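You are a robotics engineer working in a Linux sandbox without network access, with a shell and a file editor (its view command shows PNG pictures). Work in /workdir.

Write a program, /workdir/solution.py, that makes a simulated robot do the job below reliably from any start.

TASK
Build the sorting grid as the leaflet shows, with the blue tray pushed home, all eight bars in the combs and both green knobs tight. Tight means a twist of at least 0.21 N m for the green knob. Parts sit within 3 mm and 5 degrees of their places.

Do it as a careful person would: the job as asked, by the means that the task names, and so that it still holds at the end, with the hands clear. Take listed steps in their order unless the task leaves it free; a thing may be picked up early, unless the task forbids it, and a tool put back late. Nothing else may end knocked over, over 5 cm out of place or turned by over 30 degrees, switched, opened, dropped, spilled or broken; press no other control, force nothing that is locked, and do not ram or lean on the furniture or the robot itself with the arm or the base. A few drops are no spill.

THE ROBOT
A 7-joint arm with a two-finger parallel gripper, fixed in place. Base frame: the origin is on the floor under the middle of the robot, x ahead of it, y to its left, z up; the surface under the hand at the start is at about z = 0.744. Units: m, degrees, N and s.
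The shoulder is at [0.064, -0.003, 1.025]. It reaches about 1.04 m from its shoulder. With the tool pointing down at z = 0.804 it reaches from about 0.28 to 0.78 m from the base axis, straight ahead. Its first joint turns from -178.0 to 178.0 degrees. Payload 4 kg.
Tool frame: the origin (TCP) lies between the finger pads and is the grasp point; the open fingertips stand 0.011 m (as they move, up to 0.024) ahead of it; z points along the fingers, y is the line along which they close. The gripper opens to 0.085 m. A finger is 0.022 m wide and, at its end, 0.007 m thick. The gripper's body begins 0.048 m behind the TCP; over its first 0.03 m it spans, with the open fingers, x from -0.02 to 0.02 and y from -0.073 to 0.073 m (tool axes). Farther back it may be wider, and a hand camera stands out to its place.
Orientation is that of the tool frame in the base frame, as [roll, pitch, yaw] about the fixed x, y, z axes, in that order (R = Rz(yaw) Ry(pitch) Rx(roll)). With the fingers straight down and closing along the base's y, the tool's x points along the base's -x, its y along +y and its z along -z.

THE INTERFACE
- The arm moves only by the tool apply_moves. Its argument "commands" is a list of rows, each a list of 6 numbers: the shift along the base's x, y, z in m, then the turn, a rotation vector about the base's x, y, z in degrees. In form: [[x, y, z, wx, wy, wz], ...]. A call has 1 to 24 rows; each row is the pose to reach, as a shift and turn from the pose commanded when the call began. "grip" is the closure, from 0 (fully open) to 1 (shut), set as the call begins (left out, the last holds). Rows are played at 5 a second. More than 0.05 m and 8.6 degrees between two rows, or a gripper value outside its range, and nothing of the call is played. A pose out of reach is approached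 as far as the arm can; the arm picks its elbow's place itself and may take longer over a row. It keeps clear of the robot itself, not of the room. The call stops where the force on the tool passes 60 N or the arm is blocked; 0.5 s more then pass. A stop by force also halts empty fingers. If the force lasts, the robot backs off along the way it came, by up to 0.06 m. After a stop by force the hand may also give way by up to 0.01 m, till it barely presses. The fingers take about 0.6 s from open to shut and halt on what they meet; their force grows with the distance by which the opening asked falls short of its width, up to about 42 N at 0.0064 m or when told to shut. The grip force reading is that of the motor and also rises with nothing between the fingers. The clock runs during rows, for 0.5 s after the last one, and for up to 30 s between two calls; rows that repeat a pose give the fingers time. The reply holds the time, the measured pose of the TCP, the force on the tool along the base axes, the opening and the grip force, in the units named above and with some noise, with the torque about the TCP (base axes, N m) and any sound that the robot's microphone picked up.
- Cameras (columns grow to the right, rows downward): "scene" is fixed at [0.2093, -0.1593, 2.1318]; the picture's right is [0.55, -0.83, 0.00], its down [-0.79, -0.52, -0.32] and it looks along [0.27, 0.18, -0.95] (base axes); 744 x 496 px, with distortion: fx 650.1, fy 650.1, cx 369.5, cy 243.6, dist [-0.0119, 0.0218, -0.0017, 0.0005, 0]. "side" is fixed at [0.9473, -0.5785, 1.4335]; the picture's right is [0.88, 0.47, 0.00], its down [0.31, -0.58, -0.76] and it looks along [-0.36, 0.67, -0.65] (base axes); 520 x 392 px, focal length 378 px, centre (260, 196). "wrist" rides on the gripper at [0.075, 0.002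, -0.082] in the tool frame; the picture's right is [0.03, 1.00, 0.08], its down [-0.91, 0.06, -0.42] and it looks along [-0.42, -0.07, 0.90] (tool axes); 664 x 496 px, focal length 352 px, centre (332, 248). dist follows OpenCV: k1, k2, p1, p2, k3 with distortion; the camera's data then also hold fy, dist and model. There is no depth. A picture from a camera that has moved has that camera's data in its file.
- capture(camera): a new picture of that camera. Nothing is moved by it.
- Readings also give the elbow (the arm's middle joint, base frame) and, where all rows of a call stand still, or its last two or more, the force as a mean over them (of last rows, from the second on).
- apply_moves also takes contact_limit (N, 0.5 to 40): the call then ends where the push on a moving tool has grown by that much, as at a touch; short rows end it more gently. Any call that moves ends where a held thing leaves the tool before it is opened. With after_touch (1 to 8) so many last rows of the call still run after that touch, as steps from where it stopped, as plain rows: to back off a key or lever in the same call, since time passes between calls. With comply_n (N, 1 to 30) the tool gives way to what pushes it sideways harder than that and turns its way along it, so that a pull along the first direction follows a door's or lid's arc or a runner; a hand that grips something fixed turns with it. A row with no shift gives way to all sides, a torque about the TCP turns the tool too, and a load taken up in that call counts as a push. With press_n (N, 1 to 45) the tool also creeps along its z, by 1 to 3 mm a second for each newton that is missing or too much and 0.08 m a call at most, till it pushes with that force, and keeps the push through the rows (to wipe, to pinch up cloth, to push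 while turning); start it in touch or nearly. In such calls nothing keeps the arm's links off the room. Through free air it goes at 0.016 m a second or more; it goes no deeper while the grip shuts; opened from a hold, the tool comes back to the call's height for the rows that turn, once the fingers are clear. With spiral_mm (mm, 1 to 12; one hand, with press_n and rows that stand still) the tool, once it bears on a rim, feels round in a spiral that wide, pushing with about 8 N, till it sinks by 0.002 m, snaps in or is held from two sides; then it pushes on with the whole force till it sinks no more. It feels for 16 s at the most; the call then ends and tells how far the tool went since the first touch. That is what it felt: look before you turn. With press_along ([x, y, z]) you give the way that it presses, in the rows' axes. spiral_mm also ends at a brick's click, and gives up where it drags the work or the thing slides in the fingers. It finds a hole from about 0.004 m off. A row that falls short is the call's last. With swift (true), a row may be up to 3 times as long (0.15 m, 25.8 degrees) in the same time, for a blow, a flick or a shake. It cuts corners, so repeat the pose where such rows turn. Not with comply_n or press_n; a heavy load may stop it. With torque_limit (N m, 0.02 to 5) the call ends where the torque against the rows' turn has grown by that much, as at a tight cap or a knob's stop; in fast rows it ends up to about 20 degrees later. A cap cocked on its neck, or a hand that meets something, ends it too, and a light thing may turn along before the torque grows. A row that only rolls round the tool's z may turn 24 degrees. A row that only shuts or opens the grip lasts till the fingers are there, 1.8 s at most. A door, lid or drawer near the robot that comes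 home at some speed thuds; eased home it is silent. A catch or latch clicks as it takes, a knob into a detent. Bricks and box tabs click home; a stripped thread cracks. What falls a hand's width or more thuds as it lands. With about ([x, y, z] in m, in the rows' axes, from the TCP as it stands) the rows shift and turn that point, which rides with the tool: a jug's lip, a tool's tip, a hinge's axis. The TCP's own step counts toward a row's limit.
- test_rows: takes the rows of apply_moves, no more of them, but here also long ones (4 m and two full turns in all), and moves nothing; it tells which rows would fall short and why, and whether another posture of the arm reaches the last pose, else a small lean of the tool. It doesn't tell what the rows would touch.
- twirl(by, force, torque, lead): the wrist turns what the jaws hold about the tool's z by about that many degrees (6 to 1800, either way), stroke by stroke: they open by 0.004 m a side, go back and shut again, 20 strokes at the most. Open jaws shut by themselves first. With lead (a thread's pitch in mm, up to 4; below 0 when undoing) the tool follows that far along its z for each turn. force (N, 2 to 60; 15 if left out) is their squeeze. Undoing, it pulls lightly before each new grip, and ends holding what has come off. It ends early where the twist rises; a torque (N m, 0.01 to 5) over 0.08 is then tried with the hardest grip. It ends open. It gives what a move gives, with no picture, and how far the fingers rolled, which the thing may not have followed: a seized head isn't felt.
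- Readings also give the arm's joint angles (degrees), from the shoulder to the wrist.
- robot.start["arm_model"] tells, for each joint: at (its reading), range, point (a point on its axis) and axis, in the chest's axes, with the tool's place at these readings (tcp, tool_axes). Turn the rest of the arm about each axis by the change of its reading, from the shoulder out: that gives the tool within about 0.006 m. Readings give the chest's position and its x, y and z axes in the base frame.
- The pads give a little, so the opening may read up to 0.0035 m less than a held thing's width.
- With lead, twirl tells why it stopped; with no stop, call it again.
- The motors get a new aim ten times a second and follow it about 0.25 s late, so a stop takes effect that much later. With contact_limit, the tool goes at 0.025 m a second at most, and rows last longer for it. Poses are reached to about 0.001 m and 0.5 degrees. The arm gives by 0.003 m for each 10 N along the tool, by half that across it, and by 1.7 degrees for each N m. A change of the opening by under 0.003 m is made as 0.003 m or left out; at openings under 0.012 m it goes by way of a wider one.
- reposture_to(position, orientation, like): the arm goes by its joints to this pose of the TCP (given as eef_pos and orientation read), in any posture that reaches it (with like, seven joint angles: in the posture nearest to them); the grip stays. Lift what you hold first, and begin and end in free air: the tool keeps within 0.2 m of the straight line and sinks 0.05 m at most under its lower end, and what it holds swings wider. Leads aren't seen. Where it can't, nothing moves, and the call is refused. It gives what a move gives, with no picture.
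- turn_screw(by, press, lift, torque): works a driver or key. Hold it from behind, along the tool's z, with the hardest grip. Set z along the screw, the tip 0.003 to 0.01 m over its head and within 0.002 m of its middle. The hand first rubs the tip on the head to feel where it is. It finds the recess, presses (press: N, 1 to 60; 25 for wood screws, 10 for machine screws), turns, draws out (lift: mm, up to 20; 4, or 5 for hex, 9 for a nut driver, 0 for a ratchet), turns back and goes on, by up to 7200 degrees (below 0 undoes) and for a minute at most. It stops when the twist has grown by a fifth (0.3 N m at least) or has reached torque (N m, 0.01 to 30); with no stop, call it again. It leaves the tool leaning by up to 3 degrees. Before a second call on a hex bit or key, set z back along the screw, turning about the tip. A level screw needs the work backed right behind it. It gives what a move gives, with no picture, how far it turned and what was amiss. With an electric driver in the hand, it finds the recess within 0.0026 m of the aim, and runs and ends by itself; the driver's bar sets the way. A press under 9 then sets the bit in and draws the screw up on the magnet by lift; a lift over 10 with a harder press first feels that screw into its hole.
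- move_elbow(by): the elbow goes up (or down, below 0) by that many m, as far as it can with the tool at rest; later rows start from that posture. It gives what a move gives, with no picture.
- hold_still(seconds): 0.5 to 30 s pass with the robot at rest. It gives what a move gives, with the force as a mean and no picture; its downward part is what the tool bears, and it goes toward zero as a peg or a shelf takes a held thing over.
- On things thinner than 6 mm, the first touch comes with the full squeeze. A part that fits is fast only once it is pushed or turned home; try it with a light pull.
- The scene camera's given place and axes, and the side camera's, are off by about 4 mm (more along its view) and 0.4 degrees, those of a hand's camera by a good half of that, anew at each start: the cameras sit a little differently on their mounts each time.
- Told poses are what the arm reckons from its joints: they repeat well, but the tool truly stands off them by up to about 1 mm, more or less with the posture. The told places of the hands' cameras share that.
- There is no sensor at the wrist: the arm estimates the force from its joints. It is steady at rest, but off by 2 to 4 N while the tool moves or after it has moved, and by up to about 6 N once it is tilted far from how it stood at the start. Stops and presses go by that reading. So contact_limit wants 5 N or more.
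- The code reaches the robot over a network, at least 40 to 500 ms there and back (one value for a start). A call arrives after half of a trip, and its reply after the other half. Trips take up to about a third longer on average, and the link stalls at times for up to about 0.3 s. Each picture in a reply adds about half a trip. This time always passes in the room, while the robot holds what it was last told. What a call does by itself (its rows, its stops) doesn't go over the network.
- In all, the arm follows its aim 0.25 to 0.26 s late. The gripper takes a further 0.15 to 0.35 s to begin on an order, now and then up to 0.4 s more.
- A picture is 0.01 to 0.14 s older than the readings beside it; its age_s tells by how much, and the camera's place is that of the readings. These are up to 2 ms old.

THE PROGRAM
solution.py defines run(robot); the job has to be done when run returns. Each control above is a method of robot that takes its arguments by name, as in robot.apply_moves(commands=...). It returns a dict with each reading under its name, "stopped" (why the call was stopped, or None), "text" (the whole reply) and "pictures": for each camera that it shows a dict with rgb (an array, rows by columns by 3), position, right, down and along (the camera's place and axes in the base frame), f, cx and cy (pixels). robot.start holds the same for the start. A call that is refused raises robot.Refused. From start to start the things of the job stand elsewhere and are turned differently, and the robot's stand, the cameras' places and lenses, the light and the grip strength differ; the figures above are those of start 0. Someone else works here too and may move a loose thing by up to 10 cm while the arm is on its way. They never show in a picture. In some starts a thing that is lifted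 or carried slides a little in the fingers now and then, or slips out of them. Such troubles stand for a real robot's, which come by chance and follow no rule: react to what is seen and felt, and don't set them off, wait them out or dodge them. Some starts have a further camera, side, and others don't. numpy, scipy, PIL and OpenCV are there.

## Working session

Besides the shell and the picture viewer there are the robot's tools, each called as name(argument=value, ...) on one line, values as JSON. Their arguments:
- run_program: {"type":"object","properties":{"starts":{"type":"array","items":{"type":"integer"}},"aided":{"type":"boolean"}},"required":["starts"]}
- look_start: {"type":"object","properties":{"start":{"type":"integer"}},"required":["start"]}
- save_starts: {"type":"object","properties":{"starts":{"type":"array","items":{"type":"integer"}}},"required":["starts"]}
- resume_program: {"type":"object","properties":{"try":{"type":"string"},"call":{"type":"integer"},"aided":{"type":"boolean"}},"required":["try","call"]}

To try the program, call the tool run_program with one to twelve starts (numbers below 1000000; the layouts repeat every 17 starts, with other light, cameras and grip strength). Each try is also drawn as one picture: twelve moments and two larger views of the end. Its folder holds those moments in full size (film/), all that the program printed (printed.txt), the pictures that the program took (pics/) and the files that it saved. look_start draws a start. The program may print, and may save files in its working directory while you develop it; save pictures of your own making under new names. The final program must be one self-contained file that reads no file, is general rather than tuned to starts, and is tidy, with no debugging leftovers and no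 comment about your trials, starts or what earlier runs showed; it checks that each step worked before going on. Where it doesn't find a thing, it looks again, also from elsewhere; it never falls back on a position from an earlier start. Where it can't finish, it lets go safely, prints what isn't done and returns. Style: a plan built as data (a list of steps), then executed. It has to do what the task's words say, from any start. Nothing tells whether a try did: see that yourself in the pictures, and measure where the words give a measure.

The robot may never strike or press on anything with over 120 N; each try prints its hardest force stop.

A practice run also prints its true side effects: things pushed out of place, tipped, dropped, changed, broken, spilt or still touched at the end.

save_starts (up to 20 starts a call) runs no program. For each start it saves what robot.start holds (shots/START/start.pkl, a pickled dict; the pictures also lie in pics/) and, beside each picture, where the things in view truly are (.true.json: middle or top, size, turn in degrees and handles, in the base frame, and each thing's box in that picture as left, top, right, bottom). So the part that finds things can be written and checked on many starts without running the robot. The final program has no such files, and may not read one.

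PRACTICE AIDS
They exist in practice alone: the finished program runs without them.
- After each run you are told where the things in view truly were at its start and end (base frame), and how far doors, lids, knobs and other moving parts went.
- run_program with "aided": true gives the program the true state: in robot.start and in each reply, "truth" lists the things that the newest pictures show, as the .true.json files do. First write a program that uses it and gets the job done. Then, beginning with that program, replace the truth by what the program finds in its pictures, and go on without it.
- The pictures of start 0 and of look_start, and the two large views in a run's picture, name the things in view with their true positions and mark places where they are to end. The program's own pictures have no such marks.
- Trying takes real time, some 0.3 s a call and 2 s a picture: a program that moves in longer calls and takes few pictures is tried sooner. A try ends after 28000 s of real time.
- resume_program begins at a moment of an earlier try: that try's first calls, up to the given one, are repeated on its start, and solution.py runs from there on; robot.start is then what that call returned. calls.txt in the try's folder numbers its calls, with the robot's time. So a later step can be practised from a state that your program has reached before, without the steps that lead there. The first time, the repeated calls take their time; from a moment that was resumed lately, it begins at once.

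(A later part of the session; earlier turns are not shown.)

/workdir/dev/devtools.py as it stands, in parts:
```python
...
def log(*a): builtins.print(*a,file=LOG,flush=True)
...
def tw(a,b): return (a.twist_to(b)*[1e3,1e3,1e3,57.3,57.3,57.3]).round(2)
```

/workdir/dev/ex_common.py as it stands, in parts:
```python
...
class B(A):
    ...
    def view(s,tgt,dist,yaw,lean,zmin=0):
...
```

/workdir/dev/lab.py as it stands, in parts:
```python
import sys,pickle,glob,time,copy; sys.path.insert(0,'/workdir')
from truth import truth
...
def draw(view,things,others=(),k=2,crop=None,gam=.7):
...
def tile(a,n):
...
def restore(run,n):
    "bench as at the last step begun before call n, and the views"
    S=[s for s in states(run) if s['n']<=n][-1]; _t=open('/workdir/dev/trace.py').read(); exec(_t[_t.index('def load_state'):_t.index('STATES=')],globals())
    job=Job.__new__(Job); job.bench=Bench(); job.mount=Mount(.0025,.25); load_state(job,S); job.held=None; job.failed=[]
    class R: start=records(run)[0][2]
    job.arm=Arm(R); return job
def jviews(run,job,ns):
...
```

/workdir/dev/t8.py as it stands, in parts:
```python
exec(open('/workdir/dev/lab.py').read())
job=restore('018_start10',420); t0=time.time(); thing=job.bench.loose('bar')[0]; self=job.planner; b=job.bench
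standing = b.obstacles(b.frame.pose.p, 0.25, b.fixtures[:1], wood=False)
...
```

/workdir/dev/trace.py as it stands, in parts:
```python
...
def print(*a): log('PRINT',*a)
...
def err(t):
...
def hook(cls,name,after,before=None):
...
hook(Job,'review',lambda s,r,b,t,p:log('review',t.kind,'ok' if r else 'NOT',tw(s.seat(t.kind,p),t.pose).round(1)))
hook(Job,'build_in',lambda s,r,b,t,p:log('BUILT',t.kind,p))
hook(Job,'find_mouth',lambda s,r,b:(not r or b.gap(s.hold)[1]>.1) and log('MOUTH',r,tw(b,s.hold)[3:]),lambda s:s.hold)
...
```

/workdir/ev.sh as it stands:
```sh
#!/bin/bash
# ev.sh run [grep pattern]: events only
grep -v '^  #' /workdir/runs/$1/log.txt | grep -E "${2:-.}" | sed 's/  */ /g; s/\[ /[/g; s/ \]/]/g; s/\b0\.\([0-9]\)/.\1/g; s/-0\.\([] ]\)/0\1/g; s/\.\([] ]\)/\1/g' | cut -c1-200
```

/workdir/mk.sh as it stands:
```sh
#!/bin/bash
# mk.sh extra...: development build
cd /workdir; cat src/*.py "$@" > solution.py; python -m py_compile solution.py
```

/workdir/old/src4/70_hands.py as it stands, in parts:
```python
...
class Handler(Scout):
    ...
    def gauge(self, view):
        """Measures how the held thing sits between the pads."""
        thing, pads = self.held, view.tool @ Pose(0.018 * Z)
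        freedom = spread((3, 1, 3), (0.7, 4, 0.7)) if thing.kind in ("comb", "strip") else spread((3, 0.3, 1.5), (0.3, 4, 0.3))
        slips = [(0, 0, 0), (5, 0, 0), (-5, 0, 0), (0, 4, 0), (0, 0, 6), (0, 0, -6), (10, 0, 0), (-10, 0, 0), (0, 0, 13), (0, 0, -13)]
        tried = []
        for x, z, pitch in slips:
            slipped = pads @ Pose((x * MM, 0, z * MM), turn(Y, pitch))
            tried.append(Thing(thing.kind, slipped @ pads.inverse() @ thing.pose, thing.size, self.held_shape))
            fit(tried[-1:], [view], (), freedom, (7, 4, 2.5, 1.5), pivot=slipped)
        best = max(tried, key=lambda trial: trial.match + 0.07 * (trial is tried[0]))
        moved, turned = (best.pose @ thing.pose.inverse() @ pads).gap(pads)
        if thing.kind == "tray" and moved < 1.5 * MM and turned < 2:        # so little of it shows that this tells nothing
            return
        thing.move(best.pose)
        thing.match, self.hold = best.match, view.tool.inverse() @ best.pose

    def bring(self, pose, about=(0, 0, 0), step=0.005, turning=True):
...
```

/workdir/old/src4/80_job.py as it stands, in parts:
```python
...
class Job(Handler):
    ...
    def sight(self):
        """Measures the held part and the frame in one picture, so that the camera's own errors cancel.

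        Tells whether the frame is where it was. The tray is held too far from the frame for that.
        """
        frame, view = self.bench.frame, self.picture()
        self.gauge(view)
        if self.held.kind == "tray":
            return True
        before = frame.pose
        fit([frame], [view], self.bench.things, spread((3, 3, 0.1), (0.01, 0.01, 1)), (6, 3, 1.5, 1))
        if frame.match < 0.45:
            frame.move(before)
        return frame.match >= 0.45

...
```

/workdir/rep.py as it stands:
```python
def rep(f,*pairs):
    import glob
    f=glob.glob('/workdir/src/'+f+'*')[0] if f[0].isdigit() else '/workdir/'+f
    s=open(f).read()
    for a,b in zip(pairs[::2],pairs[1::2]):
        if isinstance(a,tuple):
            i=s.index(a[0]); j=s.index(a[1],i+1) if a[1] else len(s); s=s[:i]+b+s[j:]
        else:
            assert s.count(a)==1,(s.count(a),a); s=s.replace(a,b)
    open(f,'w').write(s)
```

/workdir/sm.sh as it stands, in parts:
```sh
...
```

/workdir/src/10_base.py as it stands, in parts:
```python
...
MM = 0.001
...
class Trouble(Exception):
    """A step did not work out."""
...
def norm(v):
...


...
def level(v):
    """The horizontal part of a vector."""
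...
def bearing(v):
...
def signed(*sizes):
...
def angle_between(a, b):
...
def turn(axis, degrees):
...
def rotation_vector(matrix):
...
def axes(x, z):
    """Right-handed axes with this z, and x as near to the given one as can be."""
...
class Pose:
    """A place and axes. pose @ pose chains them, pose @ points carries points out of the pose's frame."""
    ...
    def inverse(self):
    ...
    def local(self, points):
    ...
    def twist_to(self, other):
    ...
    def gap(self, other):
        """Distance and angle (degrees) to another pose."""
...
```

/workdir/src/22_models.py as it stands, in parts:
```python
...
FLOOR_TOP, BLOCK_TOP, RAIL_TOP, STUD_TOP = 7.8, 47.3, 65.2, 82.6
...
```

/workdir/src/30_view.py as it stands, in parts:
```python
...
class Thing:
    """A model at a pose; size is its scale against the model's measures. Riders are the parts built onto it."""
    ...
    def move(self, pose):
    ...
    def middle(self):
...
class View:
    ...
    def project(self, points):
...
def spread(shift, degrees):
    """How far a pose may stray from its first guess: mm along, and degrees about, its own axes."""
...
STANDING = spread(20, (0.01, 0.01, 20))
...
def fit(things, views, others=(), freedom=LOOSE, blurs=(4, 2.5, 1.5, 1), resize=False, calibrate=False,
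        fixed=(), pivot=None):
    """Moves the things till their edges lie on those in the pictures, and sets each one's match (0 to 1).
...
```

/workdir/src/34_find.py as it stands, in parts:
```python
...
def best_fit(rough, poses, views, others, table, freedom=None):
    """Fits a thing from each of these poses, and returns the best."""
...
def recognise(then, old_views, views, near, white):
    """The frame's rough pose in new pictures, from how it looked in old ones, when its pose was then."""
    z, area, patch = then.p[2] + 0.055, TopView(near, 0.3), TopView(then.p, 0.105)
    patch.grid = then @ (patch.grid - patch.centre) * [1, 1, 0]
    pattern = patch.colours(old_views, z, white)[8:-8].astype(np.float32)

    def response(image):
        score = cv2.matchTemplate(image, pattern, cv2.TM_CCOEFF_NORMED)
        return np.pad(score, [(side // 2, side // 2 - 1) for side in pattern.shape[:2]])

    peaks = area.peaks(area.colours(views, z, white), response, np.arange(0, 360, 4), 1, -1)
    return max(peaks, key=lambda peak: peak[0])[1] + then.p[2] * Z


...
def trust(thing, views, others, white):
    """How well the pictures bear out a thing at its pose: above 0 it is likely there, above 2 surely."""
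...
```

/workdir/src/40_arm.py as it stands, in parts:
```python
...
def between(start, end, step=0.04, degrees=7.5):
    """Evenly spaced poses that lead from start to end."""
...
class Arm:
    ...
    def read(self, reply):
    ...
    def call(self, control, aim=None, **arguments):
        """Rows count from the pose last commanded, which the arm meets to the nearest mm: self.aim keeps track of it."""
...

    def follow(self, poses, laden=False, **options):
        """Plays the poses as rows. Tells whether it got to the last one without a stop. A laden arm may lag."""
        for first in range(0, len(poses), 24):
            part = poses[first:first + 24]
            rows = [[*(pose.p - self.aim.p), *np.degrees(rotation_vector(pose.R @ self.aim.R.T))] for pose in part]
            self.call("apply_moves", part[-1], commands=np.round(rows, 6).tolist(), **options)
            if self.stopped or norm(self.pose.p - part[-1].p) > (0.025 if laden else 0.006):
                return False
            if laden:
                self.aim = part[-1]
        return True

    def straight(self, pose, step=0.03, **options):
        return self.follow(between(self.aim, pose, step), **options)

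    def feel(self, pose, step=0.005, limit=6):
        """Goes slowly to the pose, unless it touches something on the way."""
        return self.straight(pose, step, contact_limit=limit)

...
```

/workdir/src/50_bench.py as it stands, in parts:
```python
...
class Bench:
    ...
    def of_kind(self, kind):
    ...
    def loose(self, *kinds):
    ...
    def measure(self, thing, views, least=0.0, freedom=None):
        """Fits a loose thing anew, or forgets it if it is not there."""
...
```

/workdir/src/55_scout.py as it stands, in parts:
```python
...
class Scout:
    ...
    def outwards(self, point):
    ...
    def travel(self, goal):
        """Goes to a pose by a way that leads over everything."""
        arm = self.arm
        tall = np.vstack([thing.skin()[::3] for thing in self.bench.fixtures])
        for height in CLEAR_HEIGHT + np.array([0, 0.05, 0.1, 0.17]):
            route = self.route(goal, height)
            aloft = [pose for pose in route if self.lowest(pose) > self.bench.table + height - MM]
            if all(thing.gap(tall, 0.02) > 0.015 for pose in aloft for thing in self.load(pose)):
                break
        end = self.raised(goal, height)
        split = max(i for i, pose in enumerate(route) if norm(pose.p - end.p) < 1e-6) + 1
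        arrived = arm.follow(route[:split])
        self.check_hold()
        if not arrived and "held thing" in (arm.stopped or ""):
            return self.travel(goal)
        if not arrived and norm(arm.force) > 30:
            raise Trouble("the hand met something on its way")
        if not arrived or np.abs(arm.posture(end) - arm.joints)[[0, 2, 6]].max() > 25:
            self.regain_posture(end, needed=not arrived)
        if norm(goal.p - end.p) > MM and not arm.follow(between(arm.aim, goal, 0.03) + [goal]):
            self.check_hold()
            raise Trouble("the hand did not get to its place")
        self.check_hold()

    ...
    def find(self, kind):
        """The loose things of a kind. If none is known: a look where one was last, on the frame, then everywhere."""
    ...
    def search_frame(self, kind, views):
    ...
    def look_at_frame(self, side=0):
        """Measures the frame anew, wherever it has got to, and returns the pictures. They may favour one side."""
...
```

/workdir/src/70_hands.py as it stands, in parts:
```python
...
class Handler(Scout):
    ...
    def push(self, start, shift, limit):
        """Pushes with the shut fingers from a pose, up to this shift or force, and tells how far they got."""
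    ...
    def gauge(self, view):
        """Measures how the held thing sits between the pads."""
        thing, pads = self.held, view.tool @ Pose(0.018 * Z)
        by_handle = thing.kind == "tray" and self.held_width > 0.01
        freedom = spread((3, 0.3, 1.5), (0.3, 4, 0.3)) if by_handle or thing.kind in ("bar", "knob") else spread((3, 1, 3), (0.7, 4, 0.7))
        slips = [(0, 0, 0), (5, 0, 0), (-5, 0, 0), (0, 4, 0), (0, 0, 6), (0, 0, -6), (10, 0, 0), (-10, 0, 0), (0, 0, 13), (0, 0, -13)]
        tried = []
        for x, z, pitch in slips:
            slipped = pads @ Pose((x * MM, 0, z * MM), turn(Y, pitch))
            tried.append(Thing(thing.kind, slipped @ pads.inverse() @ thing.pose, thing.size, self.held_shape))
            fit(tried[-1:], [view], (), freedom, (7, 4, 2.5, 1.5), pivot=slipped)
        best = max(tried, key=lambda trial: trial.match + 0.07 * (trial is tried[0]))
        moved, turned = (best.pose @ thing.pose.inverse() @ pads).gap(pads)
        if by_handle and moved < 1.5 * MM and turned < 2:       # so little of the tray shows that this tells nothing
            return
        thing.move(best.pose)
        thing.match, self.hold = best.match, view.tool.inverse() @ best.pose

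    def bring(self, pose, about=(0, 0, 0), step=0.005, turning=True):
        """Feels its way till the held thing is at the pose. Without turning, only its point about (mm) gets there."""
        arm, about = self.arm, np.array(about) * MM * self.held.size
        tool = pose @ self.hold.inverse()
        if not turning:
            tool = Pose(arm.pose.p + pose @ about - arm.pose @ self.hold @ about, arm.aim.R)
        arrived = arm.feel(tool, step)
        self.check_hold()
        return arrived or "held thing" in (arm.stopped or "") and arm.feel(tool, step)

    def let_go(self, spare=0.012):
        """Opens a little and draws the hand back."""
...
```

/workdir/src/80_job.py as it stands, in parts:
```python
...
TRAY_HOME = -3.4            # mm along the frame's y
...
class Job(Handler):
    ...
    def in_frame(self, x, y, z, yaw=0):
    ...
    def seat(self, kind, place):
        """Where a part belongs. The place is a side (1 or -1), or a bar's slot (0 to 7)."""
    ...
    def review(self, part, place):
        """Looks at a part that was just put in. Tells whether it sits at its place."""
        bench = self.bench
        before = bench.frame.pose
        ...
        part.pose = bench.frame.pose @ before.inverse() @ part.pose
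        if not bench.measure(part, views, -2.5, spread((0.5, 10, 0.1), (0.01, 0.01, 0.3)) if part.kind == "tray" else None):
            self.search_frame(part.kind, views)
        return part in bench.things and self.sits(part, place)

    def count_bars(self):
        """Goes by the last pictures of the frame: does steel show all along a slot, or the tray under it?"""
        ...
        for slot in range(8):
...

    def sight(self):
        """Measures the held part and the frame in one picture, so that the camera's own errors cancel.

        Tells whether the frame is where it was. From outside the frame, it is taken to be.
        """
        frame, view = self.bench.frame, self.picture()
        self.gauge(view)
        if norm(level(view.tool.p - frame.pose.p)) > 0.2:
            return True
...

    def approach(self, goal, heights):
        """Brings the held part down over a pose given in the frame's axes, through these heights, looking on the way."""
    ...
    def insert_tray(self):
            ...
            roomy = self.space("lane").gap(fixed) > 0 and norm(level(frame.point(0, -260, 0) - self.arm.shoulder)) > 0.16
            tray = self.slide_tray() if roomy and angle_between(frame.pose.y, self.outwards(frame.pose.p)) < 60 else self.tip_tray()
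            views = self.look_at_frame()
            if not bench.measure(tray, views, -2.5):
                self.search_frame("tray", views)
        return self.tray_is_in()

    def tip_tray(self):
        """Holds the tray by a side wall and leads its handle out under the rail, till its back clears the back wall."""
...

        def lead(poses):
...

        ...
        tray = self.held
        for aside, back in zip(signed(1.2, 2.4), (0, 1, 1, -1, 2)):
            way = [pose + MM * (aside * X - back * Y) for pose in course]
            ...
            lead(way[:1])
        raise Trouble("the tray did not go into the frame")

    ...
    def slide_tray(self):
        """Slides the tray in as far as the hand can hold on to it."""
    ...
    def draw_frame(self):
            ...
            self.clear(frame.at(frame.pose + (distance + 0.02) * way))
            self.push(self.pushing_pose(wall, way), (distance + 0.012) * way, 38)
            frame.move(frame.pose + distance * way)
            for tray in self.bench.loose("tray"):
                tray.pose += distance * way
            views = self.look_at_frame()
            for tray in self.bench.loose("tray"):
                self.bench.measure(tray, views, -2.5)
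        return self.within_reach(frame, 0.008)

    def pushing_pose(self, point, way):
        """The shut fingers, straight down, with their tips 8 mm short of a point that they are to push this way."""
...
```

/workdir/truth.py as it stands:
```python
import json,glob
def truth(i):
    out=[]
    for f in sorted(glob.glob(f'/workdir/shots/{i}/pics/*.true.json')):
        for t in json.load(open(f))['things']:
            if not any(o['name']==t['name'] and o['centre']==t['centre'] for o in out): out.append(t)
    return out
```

```bash
cd /workdir && cat > /tmp/e2.py <<'E'
import sys; sys.path.insert(0,'/workdir')
from rep import rep
rep('40',('    def follow','    def straight'),'''    def follow(self, poses, lag=0.006, **options):
        """Plays the poses as rows. Tells whether it got to the last one without a stop, and within this lag."""
        false_alarms = 0
        while poses:
            part, opening = poses[:24], self.opening
            rows = [[*(pose.p - self.aim.p), *np.degrees(rotation_vector(pose.R @ self.aim.R.T))] for pose in part]
            self.call("apply_moves", part[-1], commands=np.round(rows, 6).tolist(), **options)
            if "held thing" in (self.stopped or "") and (opening < 2.2 * MM or self.opening > 0.7 * opening) and false_alarms < 3:
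                reached = np.argmin([norm(self.pose.twist_to(pose)) for pose in part])
                poses, false_alarms = between(self.aim, poses[reached]) + poses[reached + 1:], false_alarms + 1
            elif self.stopped or norm(self.pose.p - part[-1].p) > lag:
                return False
            else:
                poses = poses[24:]
        return True

''','''        return self.straight(pose, step, contact_limit=limit)''','''        return self.straight(pose, step, lag=limit * MM, contact_limit=limit)''')
rep('55','''        if not arrived and "held thing" in (arm.stopped or ""):
            return self.travel(goal)
''','')
rep('34','np.arange(0, 360, 4), 1, -1)','bearing(then.x) + np.arange(-80, 81, 4), 1, -1)')
rep('70','''        return arrived or "held thing" in (arm.stopped or "") and arm.feel(tool, step)''','''        return arrived''',
('        by_handle = ','        thing.move(best.pose)'),'''        freedom = spread((3, 1, 3), (0.7, 4, 0.7)) if thing.kind in ("comb", "strip") else spread((3, 0.3, 1.5), (0.3, 4, 0.3))
        slips = [(0, 0, 0), (0, 4, 0), (5, 0, 0), (-5, 0, 0), (0, 0, 6), (0, 0, -6), (10, 0, 0), (-10, 0, 0), (0, 0, 13), (0, 0, -13)]
        if self.held_width < 5 * MM:        # only one wall of the tray shows, which tells how far it has sunk and no more
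            pads, freedom, slips = Pose(pads.p, axes(pads.x, -Z)), spread((0.02, 0.02, 3), 0.01), slips[:2]
        tried = []
        for x, z, pitch in slips:
            slipped = pads @ Pose((x * MM, 0, z * MM), turn(Y, pitch))
            tried.append(Thing(thing.kind, slipped @ pads.inverse() @ thing.pose, thing.size, self.held_shape))
            fit(tried[-1:], [view], (), freedom, (7, 4, 2.5, 1.5), pivot=slipped)
        best = max(tried, key=lambda trial: trial.match + 0.05 * (trial is tried[0]) + 0.06 * (trial in tried[:2]))
        moved, turned = (best.pose @ thing.pose.inverse() @ pads).gap(pads)
        if thing.kind == "tray" and moved < 1.5 * MM and turned < 2:        # so little of it shows that this tells nothing
            return
''')
rep('80','''        if not bench.measure(part, views, -2.5, spread((0.5, 10, 0.1), (0.01, 0.01, 0.3)) if part.kind == "tray" else None):
            self.search_frame(part.kind, views)
''','''        if not (part.kind == "tray" and self.gauge_tray(part, views) or bench.measure(part, views, -2.5)):
            self.search_frame(part.kind, views)
''','''    def count_bars(self''','''    def gauge_tray(self, tray, views):
        """Measures how far the tray is in, if it lies on the frame's floor at all."""
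        bench, frame = self.bench, self.bench.frame
        out = min(frame.pose.local(tray.pose.p)[1] / MM / frame.size, TRAY_HOME)
        poses = [self.in_frame(0, y, FLOOR_TOP) for y in {min(out + shift, TRAY_HOME) for shift in signed(6, 13, 22, 35)}]
        found = best_fit(tray, poses, views, bench.things, bench.table, spread((0.3, 10, 0.05), (0.01, 0.01, 0.2)))
        found.trust = trust(found, views, [thing for thing in bench.things if thing is not tray], bench.white)
        if found.trust > 1:
            tray.pose = found.pose
        return found.trust > 1

    def count_bars(self''',
'''            tray = self.slide_tray() if roomy and angle_between(frame.pose.y, self.outwards(frame.pose.p)) < 60 else self.tip_tray()
            views = self.look_at_frame()
            if not bench.measure(tray, views, -2.5):
                self.search_frame("tray", views)
''','''            facing = angle_between(frame.pose.y, self.outwards(frame.pose.p)) < 60
            self.review(self.slide_tray() if roomy and facing else self.tip_tray(), 0)
''',
('        for aside, back in zip','        raise Trouble("the tray did not go'),'''        gripped = np.sign(self.hold.inverse().p[0])
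        for aside, back in zip(signed(1.3, 2.6), (0, 1.5, 1.5, -1, 3)):
            way = [pose + MM * (gripped * aside * X - back * Y) for pose in course]
            self.approach(way[1], (0.016,), trusted=0.8)
            opening = arm.opening
            if lead(way[1:3]) and arm.opening < opening + 0.5 * MM:     # a tray that rides on a side block pries the fingers open
                lead(way[3:])
                if angle_between((arm.pose @ self.hold).z, Z) < 14:
                    self.let_go()
                    tray.pose = self.seat("tray", 0)
                    return tray
                reached = np.argmin([norm((frame.pose @ pose).p - (arm.pose @ self.hold).p) for pose in way])
                lead(way[reached:1:-1])
            lead(way[:1])
''',
'''            self.push(self.pushing_pose(wall, way), (distance + 0.012) * way, 38)
            frame.move(frame.pose + distance * way)
            for tray in self.bench.loose("tray"):
                tray.pose += distance * way
            views = self.look_at_frame()
            for tray in self.bench.loose("tray"):
                self.bench.measure(tray, views, -2.5)
''','''            gone = self.push(self.pushing_pose(wall, way), (distance + 0.018) * way, 38) - 0.01 * way
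            tray = self.find("tray")[0]
            frame.pose, tray.pose = frame.pose + gone, tray.pose + gone
            self.review(tray, 0)
''',
'''    def sight(self):
        """Measures the held part and the frame in one picture, so that the camera's own errors cancel.

        Tells whether the frame is where it was. From outside the frame, it is taken to be.
        """''','''    def sight(self):
        """Measures the held part and the frame in one picture, so that the camera's own errors cancel.

        Tells whether the frame is where it was. The tray hides too much of it for that.
        """''','''        if norm(level(view.tool.p - frame.pose.p)) > 0.2:''','''        if self.held.kind == "tray":''',', trusted=0.8','')
rep('dev/trace.py',"hook(Job,'build_in'","hook(Job,'gauge_tray',lambda s,r,b,t,v:log('gauge_tray',r or 'NOT',(s.bench.frame.pose.local(t.pose.p)/MM/t.size).round(1),'%.1f'%trust(t,v,s.bench.things,s.bench.white),err(t)))\nhook(Job,'build_in'")
E
python /tmp/e2.py && cat > dev/t6.py <<'E'
exec(open('/workdir/dev/lab.py').read())
import re
for run in ['019_start12','019_start13','019_start15','019_start8','018_start9','018_start10','018_start11','018_start1','018_start7']:
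    L=open(f'/workdir/runs/{run}/log.txt').read(); L=L[L.index('let go tray'):]; ns=[int(x) for x in re.findall(r'# (\d+) capture',L)][:2]
    job=restore(run,ns[0]); b=job.bench; V=jviews(run,job,ns); tray=b.of_kind('tray')[0]
    tray.pose=job.in_frame(0,-3.4 if run[2]=='9' else -26,7.8); fit([b.frame],V,b.things,STANDING,(6,3,1.5,1))
    r=job.gauge_tray(tray,V); tr=[x for x in V[-1].truth if 'tray' in x['name']][0]
    print(run,r,'%.1f'%trust(tray,V,b.things,b.white),tw(job.seat('tray',0),tray.pose),((np.array(tr['centre'])-tray.middle())@tray.pose.R*1e3).round(1))
E
python dev/t6.py
```

```text
019_start12 True 4.4 [ 0.96 -5.5  -0.02  0.    0.   -0.01] [0.3 0.1 0.8]
019_start13 True 3.9 [-0.8  -5.06 -0.01  0.    0.   -0.11] [1.  0.8 0.8]
019_start15 True 3.7 [-0.17 -0.88  0.    0.    0.   -0.67] [-0.3 -0.   0.5]
019_start8 True 4.5 [-0.72 -3.49  0.01  0.   -0.   -0.29] [-0.1 -0.2 -0.4]
018_start9 True 3.9 [  0.33 -21.52  -0.03   0.     0.    -0.11] [-1.   0.1  1. ]
018_start10 True 4.7 [  0.46 -23.42  -0.     0.     0.    -0.13] [0.5 0.7 0.8]
018_start11 True 4.7 [  0.52 -21.57  -0.02   0.     0.    -0.  ] [-0.1  0.6  0.4]
018_start1 True 4.5 [ -0.36 -24.43  -0.     0.    -0.    -0.07] [-0.2  0.3  0.6]
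018_start7 True 4.8 [ -0.39 -20.15  -0.01   0.    -0.     0.08] [0.2 0.3 0.1]
```

```bash
cd /workdir && ./mk.sh dev/devtools.py dev/trace.py
```

```text
(no output)
```

run_program(starts=[52,58,10,63,64,14,66,54,56], aided=true)

```text
start 52: the program ran to its end; ended at 1226 s after 746 calls; force stops 0; side effects: none; picture: runs/020_start52/film.png
truly, at the start (base frame, m): brown grid frame middle [0.539, 0.348, 0.79], turned -40.0 degrees; blue catch tray middle [0.424, 0.19, 0.765], turned 56.0 degrees; black comb middle [0.237, 0.287, 0.764], turned -116.0 degrees; yellow clamp strip middle [0.26, 0.383, 0.768], turned 42.0 degrees; grid bar middle [0.308, 0.586, 0.752], turned 61.0 degrees; grid bar middle [0.407, 0.475, 0.769], turned 128.0 degrees; grid bar middle [0.488, 0.562, 0.752], turned -37.0 degrees; grid bar middle [0.414, 0.553, 0.769], turned 141.0 degrees; black comb middle [0.703, -0.072, 0.763], turned 57.0 degrees; yellow clamp strip middle [0.649, 0.094, 0.768], turned 44.0 degrees; grid bar middle [0.819, 0.135, 0.752], turned 42.0 degrees; grid bar middle [0.625, 0.168, 0.756], turned 176.0 degrees; grid bar middle [0.74, 0.245, 0.769], turned 140.0 degrees; grid bar middle [0.769, 0.279, 0.769], turned 140.0 degrees; green knob middle [0.135, 0.396, 0.765], turned -123.0 degrees; green knob middle [0.584, 0.075, 0.765], turned -25.0 degrees
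truly, at the end (base frame, m): brown grid frame middle [0.539, 0.348, 0.79], turned -40.0 degrees; blue catch tray middle [0.526, 0.335, 0.774], turned -40.0 degrees; black comb middle [0.637, 0.272, 0.766], turned -40.0 degrees; yellow clamp strip middle [0.26, 0.383, 0.768], turned 42.0 degrees; grid bar middle [0.308, 0.586, 0.752], turned 61.0 degrees; grid bar middle [0.407, 0.475, 0.769], turned 127.0 degrees; grid bar middle [0.488, 0.562, 0.752], turned -37.0 degrees; grid bar middle [0.414, 0.553, 0.769], turned 141.0 degrees; black comb middle [0.603, 0.293, 0.807], turned -40.0 degrees; yellow clamp strip middle [0.649, 0.094, 0.768], turned 44.0 degrees; grid bar middle [0.819, 0.135, 0.752], turned 42.0 degrees; grid bar middle [0.625, 0.168, 0.756], turned 176.0 degrees; grid bar middle [0.74, 0.245, 0.769], turned 140.0 degrees; grid bar middle [0.769, 0.279, 0.769], turned 140.0 degrees; green knob middle [0.135, 0.396, 0.765], turned -123.0 degrees; green knob middle [0.584, 0.075, 0.765], turned -25.0 degrees

start 58: the program ran to its end; ended at 520 s after 302 calls; force stops 0; side effects: none; picture: runs/020_start58/film.png
truly, at the start (base frame, m): brown grid frame middle [0.586, 0.407, 0.781], turned -51.0 degrees; blue catch tray middle [0.413, 0.273, 0.759], turned 74.0 degrees; black comb middle [0.715, 0.197, 0.759], turned -125.0 degrees; yellow clamp strip middle [0.772, 0.254, 0.763], turned 76.0 degrees; grid bar middle [0.373, 0.484, 0.763], turned -56.0 degrees; grid bar middle [0.145, 0.558, 0.748], turned -115.0 degrees; grid bar middle [0.438, 0.528, 0.763], turned -56.0 degrees; grid bar middle [0.266, 0.566, 0.748], turned 43.0 degrees; black comb middle [0.653, -0.038, 0.755], turned 19.0 degrees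; yellow clamp strip middle [0.6, 0.131, 0.763], turned 50.0 degrees; grid bar middle [0.215, 0.377, 0.763], turned 133.0 degrees; grid bar middle [0.22, 0.429, 0.762], turned -50.0 degrees; grid bar middle [0.626, 0.199, 0.748], turned -53.0 degrees; grid bar middle [0.301, 0.456, 0.763], turned 133.0 degrees; green knob middle [0.136, 0.456, 0.752], turned 128.0 degrees; green knob middle [0.691, 0.087, 0.76], turned 21.0 degrees
truly, at the end (base frame, m): brown grid frame middle [0.586, 0.407, 0.781], turned -50.0 degrees; blue catch tray middle [0.573, 0.397, 0.766], turned -50.0 degrees; black comb middle [0.632, 0.351, 0.795], turned -51.0 degrees; yellow clamp strip middle [0.772, 0.254, 0.763], turned 76.0 degrees; grid bar middle [0.373, 0.484, 0.763], turned -56.0 degrees; grid bar middle [0.145, 0.558, 0.748], turned -115.0 degrees; grid bar middle [0.438, 0.528, 0.763], turned -56.0 degrees; grid bar middle [0.266, 0.566, 0.748], turned 43.0 degrees; black comb middle [0.653, -0.038, 0.755], turned 19.0 degrees; yellow clamp strip middle [0.6, 0.131, 0.763], turned 50.0 degrees; grid bar middle [0.215, 0.377, 0.763], turned 133.0 degrees; grid bar middle [0.22, 0.429, 0.762], turned -50.0 degrees; grid bar middle [0.626, 0.199, 0.748], turned -53.0 degrees; grid bar middle [0.301, 0.456, 0.763], turned 133.0 degrees; green knob middle [0.136, 0.456, 0.752], turned 128.0 degrees; green knob middle [0.691, 0.087, 0.76], turned 21.0 degrees

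start 10: the program ran to its end; ended at 553 s after 337 calls; force stops 0; side effects: none; picture: runs/020_start10/film.png
truly, at the start (base frame, m): brown grid frame middle [0.61, 0.172, 0.787], turned -50.0 degrees; blue catch tray middle [0.495, 0.056, 0.763], turned -142.0 degrees; black comb middle [0.326, 0.151, 0.762], turned 28.0 degrees; yellow clamp strip middle [0.348, 0.26, 0.765], turned 54.0 degrees; grid bar middle [0.438, 0.331, 0.767], turned 133.0 degrees; grid bar middle [0.47, 0.36, 0.767], turned 133.0 degrees; grid bar middle [0.501, 0.39, 0.767], turned 133.0 degrees; grid bar middle [0.47, 0.222, 0.751], turned 37.0 degrees; black comb middle [0.593, -0.135, 0.762], turned -148.0 degrees; yellow clamp strip middle [0.648, -0.072, 0.765], turned 43.0 degrees; grid bar middle [0.721, -0.025, 0.767], turned 122.0 degrees; grid bar middle [0.758, -0.001, 0.767], turned -58.0 degrees; grid bar middle [0.839, -0.12, 0.751], turned -97.0 degrees; grid bar middle [0.704, 0.102, 0.751], turned 40.0 degrees; green knob middle [0.507, 0.509, 0.755], turned -24.0 degrees; green knob middle [0.699, -0.282, 0.755], turned 48.0 degrees
truly, at the end (base frame, m): brown grid frame middle [0.61, 0.172, 0.787], turned -50.0 degrees; blue catch tray middle [0.597, 0.16, 0.772], turned -50.0 degrees; black comb middle [0.663, 0.109, 0.804], turned -50.0 degrees; yellow clamp strip middle [0.348, 0.26, 0.765], turned 54.0 degrees; grid bar middle [0.438, 0.331, 0.767], turned 133.0 degrees; grid bar middle [0.47, 0.36, 0.767], turned 133.0 degrees; grid bar middle [0.501, 0.39, 0.767], turned 133.0 degrees; grid bar middle [0.47, 0.222, 0.751], turned 37.0 degrees; black comb middle [0.558, 0.235, 0.804], turned 130.0 degrees; yellow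 clamp strip middle [0.648, -0.072, 0.765], turned 43.0 degrees; grid bar middle [0.721, -0.025, 0.767], turned 122.0 degrees; grid bar middle [0.758, -0.001, 0.767], turned -58.0 degrees; grid bar middle [0.839, -0.12, 0.751], turned -97.0 degrees; grid bar middle [0.704, 0.102, 0.751], turned 40.0 degrees; green knob middle [0.507, 0.509, 0.755], turned -24.0 degrees; green knob middle [0.699, -0.282, 0.755], turned 48.0 degrees

start 63: the program ran to its end; ended at 1498 s after 638 calls; force stops 0; side effects: none; picture: runs/020_start63/film.png
truly, at the start (base frame, m): brown grid frame middle [0.64, 0.255, 0.779], turned 44.0 degrees; blue catch tray middle [0.48, 0.145, 0.756], turned 45.0 degrees; black comb middle [0.282, 0.3, 0.755], turned 31.0 degrees; yellow clamp strip middle [0.359, 0.327, 0.758], turned 48.0 degrees; grid bar middle [0.515, 0.381, 0.754], turned -36.0 degrees; grid bar middle [0.324, 0.504, 0.744], turned 105.0 degrees; grid bar middle [0.477, 0.472, 0.76], turned 132.0 degrees; grid bar middle [0.508, 0.5, 0.76], turned 131.0 degrees; black comb middle [0.553, -0.03, 0.755], turned 36.0 degrees; yellow clamp strip middle [0.649, 0.003, 0.758], turned 46.0 degrees; grid bar middle [0.828, 0.013, 0.747], turned 149.0 degrees; grid bar middle [0.726, -0.062, 0.751], turned -120.0 degrees; grid bar middle [0.704, 0.072, 0.744], turned -47.0 degrees; grid bar middle [0.911, 0.163, 0.744], turned -127.0 degrees; green knob middle [0.363, 0.211, 0.748], turned 60.0 degrees; green knob middle [0.714, -0.166, 0.748], turned -50.0 degrees
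truly, at the end (base frame, m): brown grid frame middle [0.604, 0.222, 0.779], turned 43.0 degrees; blue catch tray middle [0.618, 0.208, 0.764], turned 44.0 degrees; black comb middle [0.547, 0.168, 0.795], turned -137.0 degrees; yellow clamp strip middle [0.546, 0.168, 0.809], turned -137.0 degrees; grid bar middle [0.634, 0.191, 0.798], turned 44.0 degrees; grid bar middle [0.564, 0.266, 0.798], turned 43.0 degrees; grid bar middle [0.622, 0.204, 0.798], turned 44.0 degrees; grid bar middle [0.61, 0.216, 0.798], turned 44.0 degrees; black comb middle [0.661, 0.277, 0.795], turned 43.0 degrees; yellow clamp strip middle [0.662, 0.277, 0.809], turned 43.0 degrees; grid bar middle [0.598, 0.228, 0.798], turned -136.0 degrees; grid bar middle [0.587, 0.241, 0.798], turned -137.0 degrees; grid bar middle [0.646, 0.18, 0.798], turned 44.0 degrees; grid bar middle [0.575, 0.254, 0.798], turned -136.0 degrees; green knob middle [0.667, 0.282, 0.825], turned 163.0 degrees; green knob middle [0.541, 0.163, 0.825], turned 56.0 degrees

start 64: the program ran to its end; ended at 1962 s after 819 calls; force stops 0; side effects: none; picture: runs/020_start64/film.png
truly, at the start (base frame, m): brown grid frame middle [0.576, -0.137, 0.782], turned 13.0 degrees; blue catch tray middle [0.351, -0.094, 0.757], turned 4.0 degrees; black comb middle [0.324, 0.117, 0.756], turned 5.0 degrees; yellow clamp strip middle [0.411, 0.122, 0.76], turned -176.0 degrees; grid bar middle [0.485, 0.222, 0.755], turned 109.0 degrees; grid bar middle [0.449, 0.087, 0.744], turned -82.0 degrees; grid bar middle [0.563, 0.192, 0.76], turned -81.0 degrees; grid bar middle [0.707, 0.186, 0.745], turned -124.0 degrees; black comb middle [0.357, -0.385, 0.756], turned -178.0 degrees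; yellow clamp strip middle [0.452, -0.333, 0.76], turned 179.0 degrees; grid bar middle [0.491, -0.402, 0.745], turned -85.0 degrees; grid bar middle [0.647, -0.415, 0.745], turned 10.0 degrees; grid bar middle [0.631, -0.314, 0.762], turned 93.0 degrees; grid bar middle [0.534, -0.457, 0.748], turned -85.0 degrees; green knob middle [0.528, 0.02, 0.749], turned 36.0 degrees; green knob middle [0.381, -0.538, 0.749], turned 147.0 degrees
truly, at the end (base frame, m): brown grid frame middle [0.576, -0.137, 0.782], turned 13.0 degrees; blue catch tray middle [0.58, -0.155, 0.766], turned 13.0 degrees; black comb middle [0.493, -0.155, 0.799], turned -167.0 degrees; yellow clamp strip middle [0.411, 0.122, 0.76], turned -176.0 degrees; grid bar middle [0.485, 0.222, 0.755], turned 109.0 degrees; grid bar middle [0.588, -0.199, 0.802], turned -167.0 degrees; grid bar middle [0.563, 0.192, 0.76], turned -81.0 degrees; grid bar middle [0.707, 0.186, 0.745], turned -124.0 degrees; black comb middle [0.657, -0.118, 0.799], turned 12.0 degrees; yellow clamp strip middle [0.452, -0.333, 0.76], turned 179.0 degrees; grid bar middle [0.491, -0.402, 0.745], turned -85.0 degrees; grid bar middle [0.647, -0.415, 0.745], turned 10.0 degrees; grid bar middle [0.631, -0.314, 0.762], turned 93.0 degrees; grid bar middle [0.534, -0.457, 0.748], turned -85.0 degrees; green knob middle [0.528, 0.02, 0.749], turned 36.0 degrees; green knob middle [0.381, -0.538, 0.749], turned 147.0 degrees

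start 14: the program ran to its end; ended at 723 s after 401 calls; force stops 0; side effects: none; picture: runs/020_start14/film.png
truly, at the start (base frame, m): brown grid frame middle [0.517, -0.081, 0.785], turned -85.0 degrees; blue catch tray middle [0.343, -0.108, 0.76], turned -1.0 degrees; black comb middle [0.321, 0.157, 0.759], turned -179.0 degrees; yellow clamp strip middle [0.415, 0.11, 0.763], turned 1.0 degrees; grid bar middle [0.317, 0.285, 0.748], turned -7.0 degrees; grid bar middle [0.546, 0.157, 0.764], turned 97.0 degrees; grid bar middle [0.588, 0.162, 0.764], turned 97.0 degrees; grid bar middle [0.689, 0.177, 0.752], turned 175.0 degrees; black comb middle [0.302, -0.426, 0.759], turned -2.0 degrees; yellow clamp strip middle [0.41, -0.298, 0.763], turned -175.0 degrees; grid bar middle [0.648, -0.197, 0.748], turned -85.0 degrees; grid bar middle [0.532, -0.31, 0.764], turned -89.0 degrees; grid bar middle [0.495, -0.422, 0.757], turned 78.0 degrees; grid bar middle [0.681, -0.369, 0.748], turned 56.0 degrees; green knob middle [0.436, 0.264, 0.752], turned 87.0 degrees; green knob middle [0.55, -0.423, 0.752], turned -154.0 degrees
truly, at the end (base frame, m): brown grid frame middle [0.517, -0.082, 0.785], turned -85.0 degrees; blue catch tray middle [0.499, -0.082, 0.769], turned -85.0 degrees; black comb middle [0.531, -0.208, 0.751], turned -86.0 degrees; yellow clamp strip middle [0.415, 0.11, 0.763], turned 1.0 degrees; grid bar middle [0.317, 0.285, 0.748], turned -7.0 degrees; grid bar middle [0.546, 0.157, 0.764], turned 97.0 degrees; grid bar middle [0.588, 0.162, 0.764], turned 97.0 degrees; grid bar middle [0.689, 0.177, 0.752], turned 175.0 degrees; black comb middle [0.525, -0.164, 0.801], turned -85.0 degrees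; yellow clamp strip middle [0.41, -0.298, 0.763], turned -175.0 degrees; grid bar middle [0.648, -0.197, 0.748], turned -85.0 degrees; grid bar middle [0.532, -0.31, 0.764], turned -89.0 degrees; grid bar middle [0.495, -0.422, 0.757], turned 78.0 degrees; grid bar middle [0.681, -0.369, 0.748], turned 56.0 degrees; green knob middle [0.436, 0.264, 0.752], turned 87.0 degrees; green knob middle [0.55, -0.423, 0.752], turned -154.0 degrees

start 66: the program ran to its end; ended at 1905 s after 812 calls; force stops 0; side effects: none; picture: runs/020_start66/film.png
truly, at the start (base frame, m): brown grid frame middle [0.566, 0.39, 0.782], turned 143.0 degrees; blue catch tray middle [0.401, 0.247, 0.757], turned 42.0 degrees; black comb middle [0.231, 0.411, 0.755], turned 42.0 degrees; yellow clamp strip middle [0.315, 0.436, 0.758], turned 55.0 degrees; grid bar middle [0.668, 0.191, 0.762], turned 137.0 degrees; grid bar middle [0.216, 0.584, 0.745], turned -154.0 degrees; grid bar middle [0.728, 0.256, 0.762], turned 137.0 degrees; grid bar middle [0.367, 0.691, 0.745], turned 10.0 degrees; black comb middle [0.559, 0.087, 0.755], turned 58.0 degrees; yellow clamp strip middle [0.584, 0.137, 0.758], turned -121.0 degrees; grid bar middle [0.344, 0.505, 0.762], turned 138.0 degrees; grid bar middle [0.374, 0.538, 0.762], turned 138.0 degrees; grid bar middle [0.777, 0.068, 0.745], turned 75.0 degrees; grid bar middle [0.433, 0.605, 0.762], turned 138.0 degrees; green knob middle [0.168, 0.38, 0.749], turned 153.0 degrees; green knob middle [0.675, -0.039, 0.749], turned 32.0 degrees
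truly, at the end (base frame, m): brown grid frame middle [0.567, 0.391, 0.782], turned 143.0 degrees; blue catch tray middle [0.577, 0.405, 0.766], turned 143.0 degrees; black comb middle [0.633, 0.341, 0.799], turned -37.0 degrees; yellow clamp strip middle [0.5, 0.442, 0.814], turned 143.0 degrees; grid bar middle [0.593, 0.428, 0.802], turned 143.0 degrees; grid bar middle [0.528, 0.341, 0.802], turned 143.0 degrees; grid bar middle [0.605, 0.442, 0.802], turned 143.0 degrees; grid bar middle [0.55, 0.369, 0.802], turned -37.0 degrees; black comb middle [0.5, 0.442, 0.799], turned 143.0 degrees; yellow clamp strip middle [0.632, 0.34, 0.814], turned -37.0 degrees; grid bar middle [0.571, 0.399, 0.802], turned -37.0 degrees; grid bar middle [0.582, 0.413, 0.802], turned -37.0 degrees; grid bar middle [0.539, 0.355, 0.802], turned -37.0 degrees; grid bar middle [0.561, 0.384, 0.802], turned -37.0 degrees; green knob middle [0.494, 0.446, 0.83], turned -66.0 degrees; green knob middle [0.639, 0.336, 0.83], turned -144.0 degrees

start 54: the program ran to its end; ended at 1207 s after 507 calls; force stops 0; side effects: none; picture: runs/020_start54/film.png
truly, at the start (base frame, m): brown grid frame middle [0.568, 0.313, 0.787], turned -44.0 degrees; blue catch tray middle [0.425, 0.153, 0.765], turned -123.0 degrees; black comb middle [0.195, 0.298, 0.756], turned -140.0 degrees; yellow clamp strip middle [0.287, 0.371, 0.768], turned 61.0 degrees; grid bar middle [0.689, 0.117, 0.769], turned 139.0 degrees; grid bar middle [0.716, 0.148, 0.769], turned 139.0 degrees; grid bar middle [0.743, 0.179, 0.769], turned 139.0 degrees; grid bar middle [0.367, 0.43, 0.753], turned 132.0 degrees; black comb middle [0.631, -0.126, 0.762], turned 4.0 degrees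; yellow clamp strip middle [0.619, 0.07, 0.768], turned 32.0 degrees; grid bar middle [0.386, 0.515, 0.769], turned 127.0 degrees; grid bar middle [0.419, 0.539, 0.769], turned 127.0 degrees; grid bar middle [0.552, -0.003, 0.761], turned 154.0 degrees; grid bar middle [0.688, 0.06, 0.753], turned 138.0 degrees; green knob middle [0.226, 0.459, 0.765], turned -118.0 degrees; green knob middle [0.531, -0.07, 0.757], turned -47.0 degrees
truly, at the end (base frame, m): brown grid frame middle [0.568, 0.314, 0.787], turned -44.0 degrees; blue catch tray middle [0.558, 0.301, 0.772], turned -44.0 degrees; black comb middle [0.623, 0.261, 0.803], turned -44.0 degrees; yellow clamp strip middle [0.513, 0.367, 0.816], turned 136.0 degrees; grid bar middle [0.585, 0.331, 0.805], turned 137.0 degrees; grid bar middle [0.596, 0.343, 0.805], turned 137.0 degrees; grid bar middle [0.608, 0.355, 0.805], turned 137.0 degrees; grid bar middle [0.574, 0.319, 0.805], turned -43.0 degrees; black comb middle [0.513, 0.366, 0.803], turned 136.0 degrees; yellow clamp strip middle [0.624, 0.26, 0.816], turned -44.0 degrees; grid bar middle [0.551, 0.296, 0.805], turned -44.0 degrees; grid bar middle [0.562, 0.307, 0.805], turned -43.0 degrees; grid bar middle [0.528, 0.271, 0.805], turned 137.0 degrees; grid bar middle [0.54, 0.283, 0.805], turned 137.0 degrees; green knob middle [0.629, 0.256, 0.831], turned -50.0 degrees; green knob middle [0.508, 0.371, 0.831], turned 91.0 degrees

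start 56: the program ran to its end; ended at 732 s after 430 calls; force stops 0; side effects: none; picture: runs/020_start56/film.png
truly, at the start (base frame, m): brown grid frame middle [0.52, -0.097, 0.79], turned -96.0 degrees; blue catch tray middle [0.337, -0.117, 0.765], turned 3.0 degrees; black comb middle [0.271, 0.183, 0.763], turned -174.0 degrees; yellow clamp strip middle [0.367, 0.151, 0.766], turned 9.0 degrees; grid bar middle [0.474, -0.314, 0.769], turned 95.0 degrees; grid bar middle [0.517, -0.31, 0.769], turned -85.0 degrees; grid bar middle [0.531, 0.252, 0.752], turned 11.0 degrees; grid bar middle [0.633, 0.165, 0.757], turned -169.0 degrees; black comb middle [0.294, -0.307, 0.763], turned -165.0 degrees; yellow clamp strip middle [0.379, -0.342, 0.766], turned 22.0 degrees; grid bar middle [0.547, -0.446, 0.752], turned 13.0 degrees; grid bar middle [0.503, 0.145, 0.769], turned 91.0 degrees; grid bar middle [0.371, -0.46, 0.759], turned 150.0 degrees; grid bar middle [0.656, -0.263, 0.752], turned 89.0 degrees; green knob middle [0.338, 0.023, 0.757], turned -177.0 degrees; green knob middle [0.301, -0.543, 0.757], turned 81.0 degrees
truly, at the end (base frame, m): brown grid frame middle [0.52, -0.097, 0.79], turned -96.0 degrees; blue catch tray middle [0.502, -0.095, 0.773], turned -96.0 degrees; black comb middle [0.528, -0.014, 0.806], turned 84.0 degrees; yellow clamp strip middle [0.367, 0.151, 0.766], turned 9.0 degrees; grid bar middle [0.474, -0.314, 0.769], turned 95.0 degrees; grid bar middle [0.517, -0.31, 0.769], turned -85.0 degrees; grid bar middle [0.531, 0.252, 0.752], turned 11.0 degrees; grid bar middle [0.633, 0.165, 0.757], turned -169.0 degrees; black comb middle [0.512, -0.18, 0.806], turned -96.0 degrees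; yellow clamp strip middle [0.379, -0.342, 0.766], turned 22.0 degrees; grid bar middle [0.547, -0.446, 0.752], turned 13.0 degrees; grid bar middle [0.503, 0.145, 0.769], turned 91.0 degrees; grid bar middle [0.371, -0.46, 0.759], turned 150.0 degrees; grid bar middle [0.656, -0.263, 0.752], turned 89.0 degrees; green knob middle [0.338, 0.023, 0.757], turned -177.0 degrees; green knob middle [0.301, -0.543, 0.757], turned 81.0 degrees
```

```bash
cd /workdir && ./sm.sh '020*' 95 9
```

```text
## 020_start10 1.037 2 built
=put the tray into the
review tray NOT [0 -23 0 0 0 0]
=put on the left comb
review comb NOT [.7 2.1 1.7 6 -1.3 0]
review comb NOT [1.1 2.1 3 5.6 -2.4 .1]
review comb NOT [.6 2 1.3 6 -.9 .3]
review comb NOT [.7 2.1 1.7 6.1 -1.3 .3]
review comb NOT [.4 1.9 1.1 6.2 -1 .2]
review comb NOT [.9 2 2.9 5.8 -2.2 .4]
## 020_start14 1.050 1 built
=put the tray into the
MOUTH False [0 0 0]
T: the tray did not go into the frame
T: the tray met something on its way
SET ASIDE
review tray NOT [.2 -24.5 0 0 0 -.1]
=put on the right comb
measure comb(523,-170,54.0|5)t-8.8 GONE [-1.6 2.3 3.7 2.4 5.2 .1] err[8.8 -48.2 -51.6]
+found comb(531,-217,.6|4)t3.4 err[.5 .9 -.5]
## 020_start52 1.074 2 built
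=put the tray into the
pick FAILED
measure tray(427,196,9.2|56)t-4.8 GONE [6.2 -13.3 8.5 -.4 1.2 .1] err[-35.4 -27.8 -10]
+found tray(431,151,.8|56)t4.5 err[.2 .8 -.5]
review tray NOT [.1 -24 0 0 0 0]
=push the tray home #98
STOPPED 104 the held thing left the tool
=put on the right comb
STOPPED 134 it sank and bears again, or is held from two sides
## 020_start54 0.971 15 built
=put the tray into the
review tray NOT [.3 -22.6 0 0 0 -.2]
=push the tray home #87
STOPPED 93 the held thing left the tool
## 020_start56 1.066 2 built
=put the tray into the
MOUTH False [0 0 0]
T: the tray did not go into the frame
MOUTH True [-.7 0 0]
review tray NOT [.4 -24.5 0 0 0 -.1]
=put on the right comb
review comb NOT [.4 2.4 1.6 5.1 .6 -.1]
review comb NOT [.7 2.6 1.9 5.2 .6 -.1]
=put on the left comb
## 020_start58 0.923 1 built
=put the tray into the
review tray NOT [.4 -20.3 0 0 0 .1]
=put on the right comb
review comb NOT [.8 2.9 4.6 9.9 1.1 -.1]
review comb NOT [1 3.1 4.4 10.1 1.2 -.1]
review comb NOT [1.2 3 2.4 8.3 .2 -.1]
review comb NOT [1.3 2.9 2 8 -.2 0]
review comb NOT [.8 3.1 5 10.6 1.4 -.3]
review comb NOT [.8 3 4.6 10 1.1 -.2]
## 020_start63 1.004 15 built
=have the frame within reach
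STOPPED 95 the held thing left the tool
=put on the right comb
review comb NOT [.9 .1 3.5 1.5 -2.1 0]
=put on the left comb
review comb NOT [-.4 .6 3.3 1.8 .7 .1]
review comb NOT [-.8 .8 4.5 2 2.4 -.2]
review comb NOT [-1.2 .7 5.1 1.5 2.5 -.2]
review comb NOT [-1.5 1.2 4.6 2.7 2.9 -.4]
## 020_start64 1.071 3 built
=put on the left comb
review comb NOT [.1 2 1.6 5.2 .7 0]
review comb NOT [.1 1.9 1.7 4.6 .8 0]
review comb NOT [.1 2.1 1.3 5.3 .1 -.2]
review comb NOT [-.3 2.1 1.8 4.7 .6 -.2]
review comb NOT [.1 2 1.7 5 -.1 -.3]
review comb NOT [-.5 2.1 1.9 4.9 .5 -.3]
review comb NOT [-.2 2.1 1.5 4.9 .5 .2]
=lay in bar 1 #270
## 020_start66 1.061 15 built
=put the tray into the
T: the tray did not go into the frame
SET ASIDE
T: the tray did not go into the frame
SET ASIDE
T: the tray did not go into the frame
SET ASIDE
T: the tray did not go into the frame
SET ASIDE
```

```bash
cd /workdir && cat >> dev/lab.py <<'E'
import re,os
def after(run,pattern,count=2):
    "for each line matching: the next captures"
    L=open(f'/workdir/runs/{run}/log.txt').read()
    return [(m.group(0),[int(x) for x in re.findall(r'# (\d+) capture',L[m.end():m.end()+9000])][:count]) for m in re.finditer(pattern,L)]
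def terr(t,v):
    tr=min([x for x in v.truth if x['name'].endswith(t.kind)],key=lambda x:norm(np.array(x['centre'])-t.middle()),default=None)
    return (((np.array(tr['centre'])-t.middle())@t.pose.R*1e3).round(1),tr['tilt']) if tr else (np.full(3,99.),0)
def crop_at(v,things,p,others=(),half=(130,90),k=2,gam=.5):
    c=v.project(p); return draw(v,things,others,k,(np.clip(c[0]-half[0],0,664-2*half[0]),np.clip(c[1]-half[1],0,496-2*half[1]),2*half[0],2*half[1]),gam)
E
cat > dev/t6.py <<'E'
exec(open('/workdir/dev/lab.py').read())
ims=[]
for run,i in (('020_start58',0),('020_start10',1)):
    _,ns=after(run,'let go comb')[i]; job=restore(run,ns[0]); b=job.bench; V=jviews(run,job,ns); fit([b.frame],V,b.things,STANDING,(6,3,1.5,1))
    t=Thing('comb',job.seat('comb',1-2*i),b.size); print(terr(t,V[0]),[t.pose.local(v.pose.p) for v in V])
    ims+=[crop_at(v,[t],t.middle(),b.things,(140,110),2.4) for v in V]
cv2.imwrite('v/a.png',tile(ims,2))
E
python dev/t6.py
```

```text
(array([ 0.4, -0.1,  0.6]), 0) [array([0.08, 0.03, 0.26]), array([-0.05,  0.03,  0.27])]
(array([0.5, 0.3, 0.3]), 0) [array([-0.13,  0.03,  0.24]), array([0.06, 0.03, 0.27])]
```

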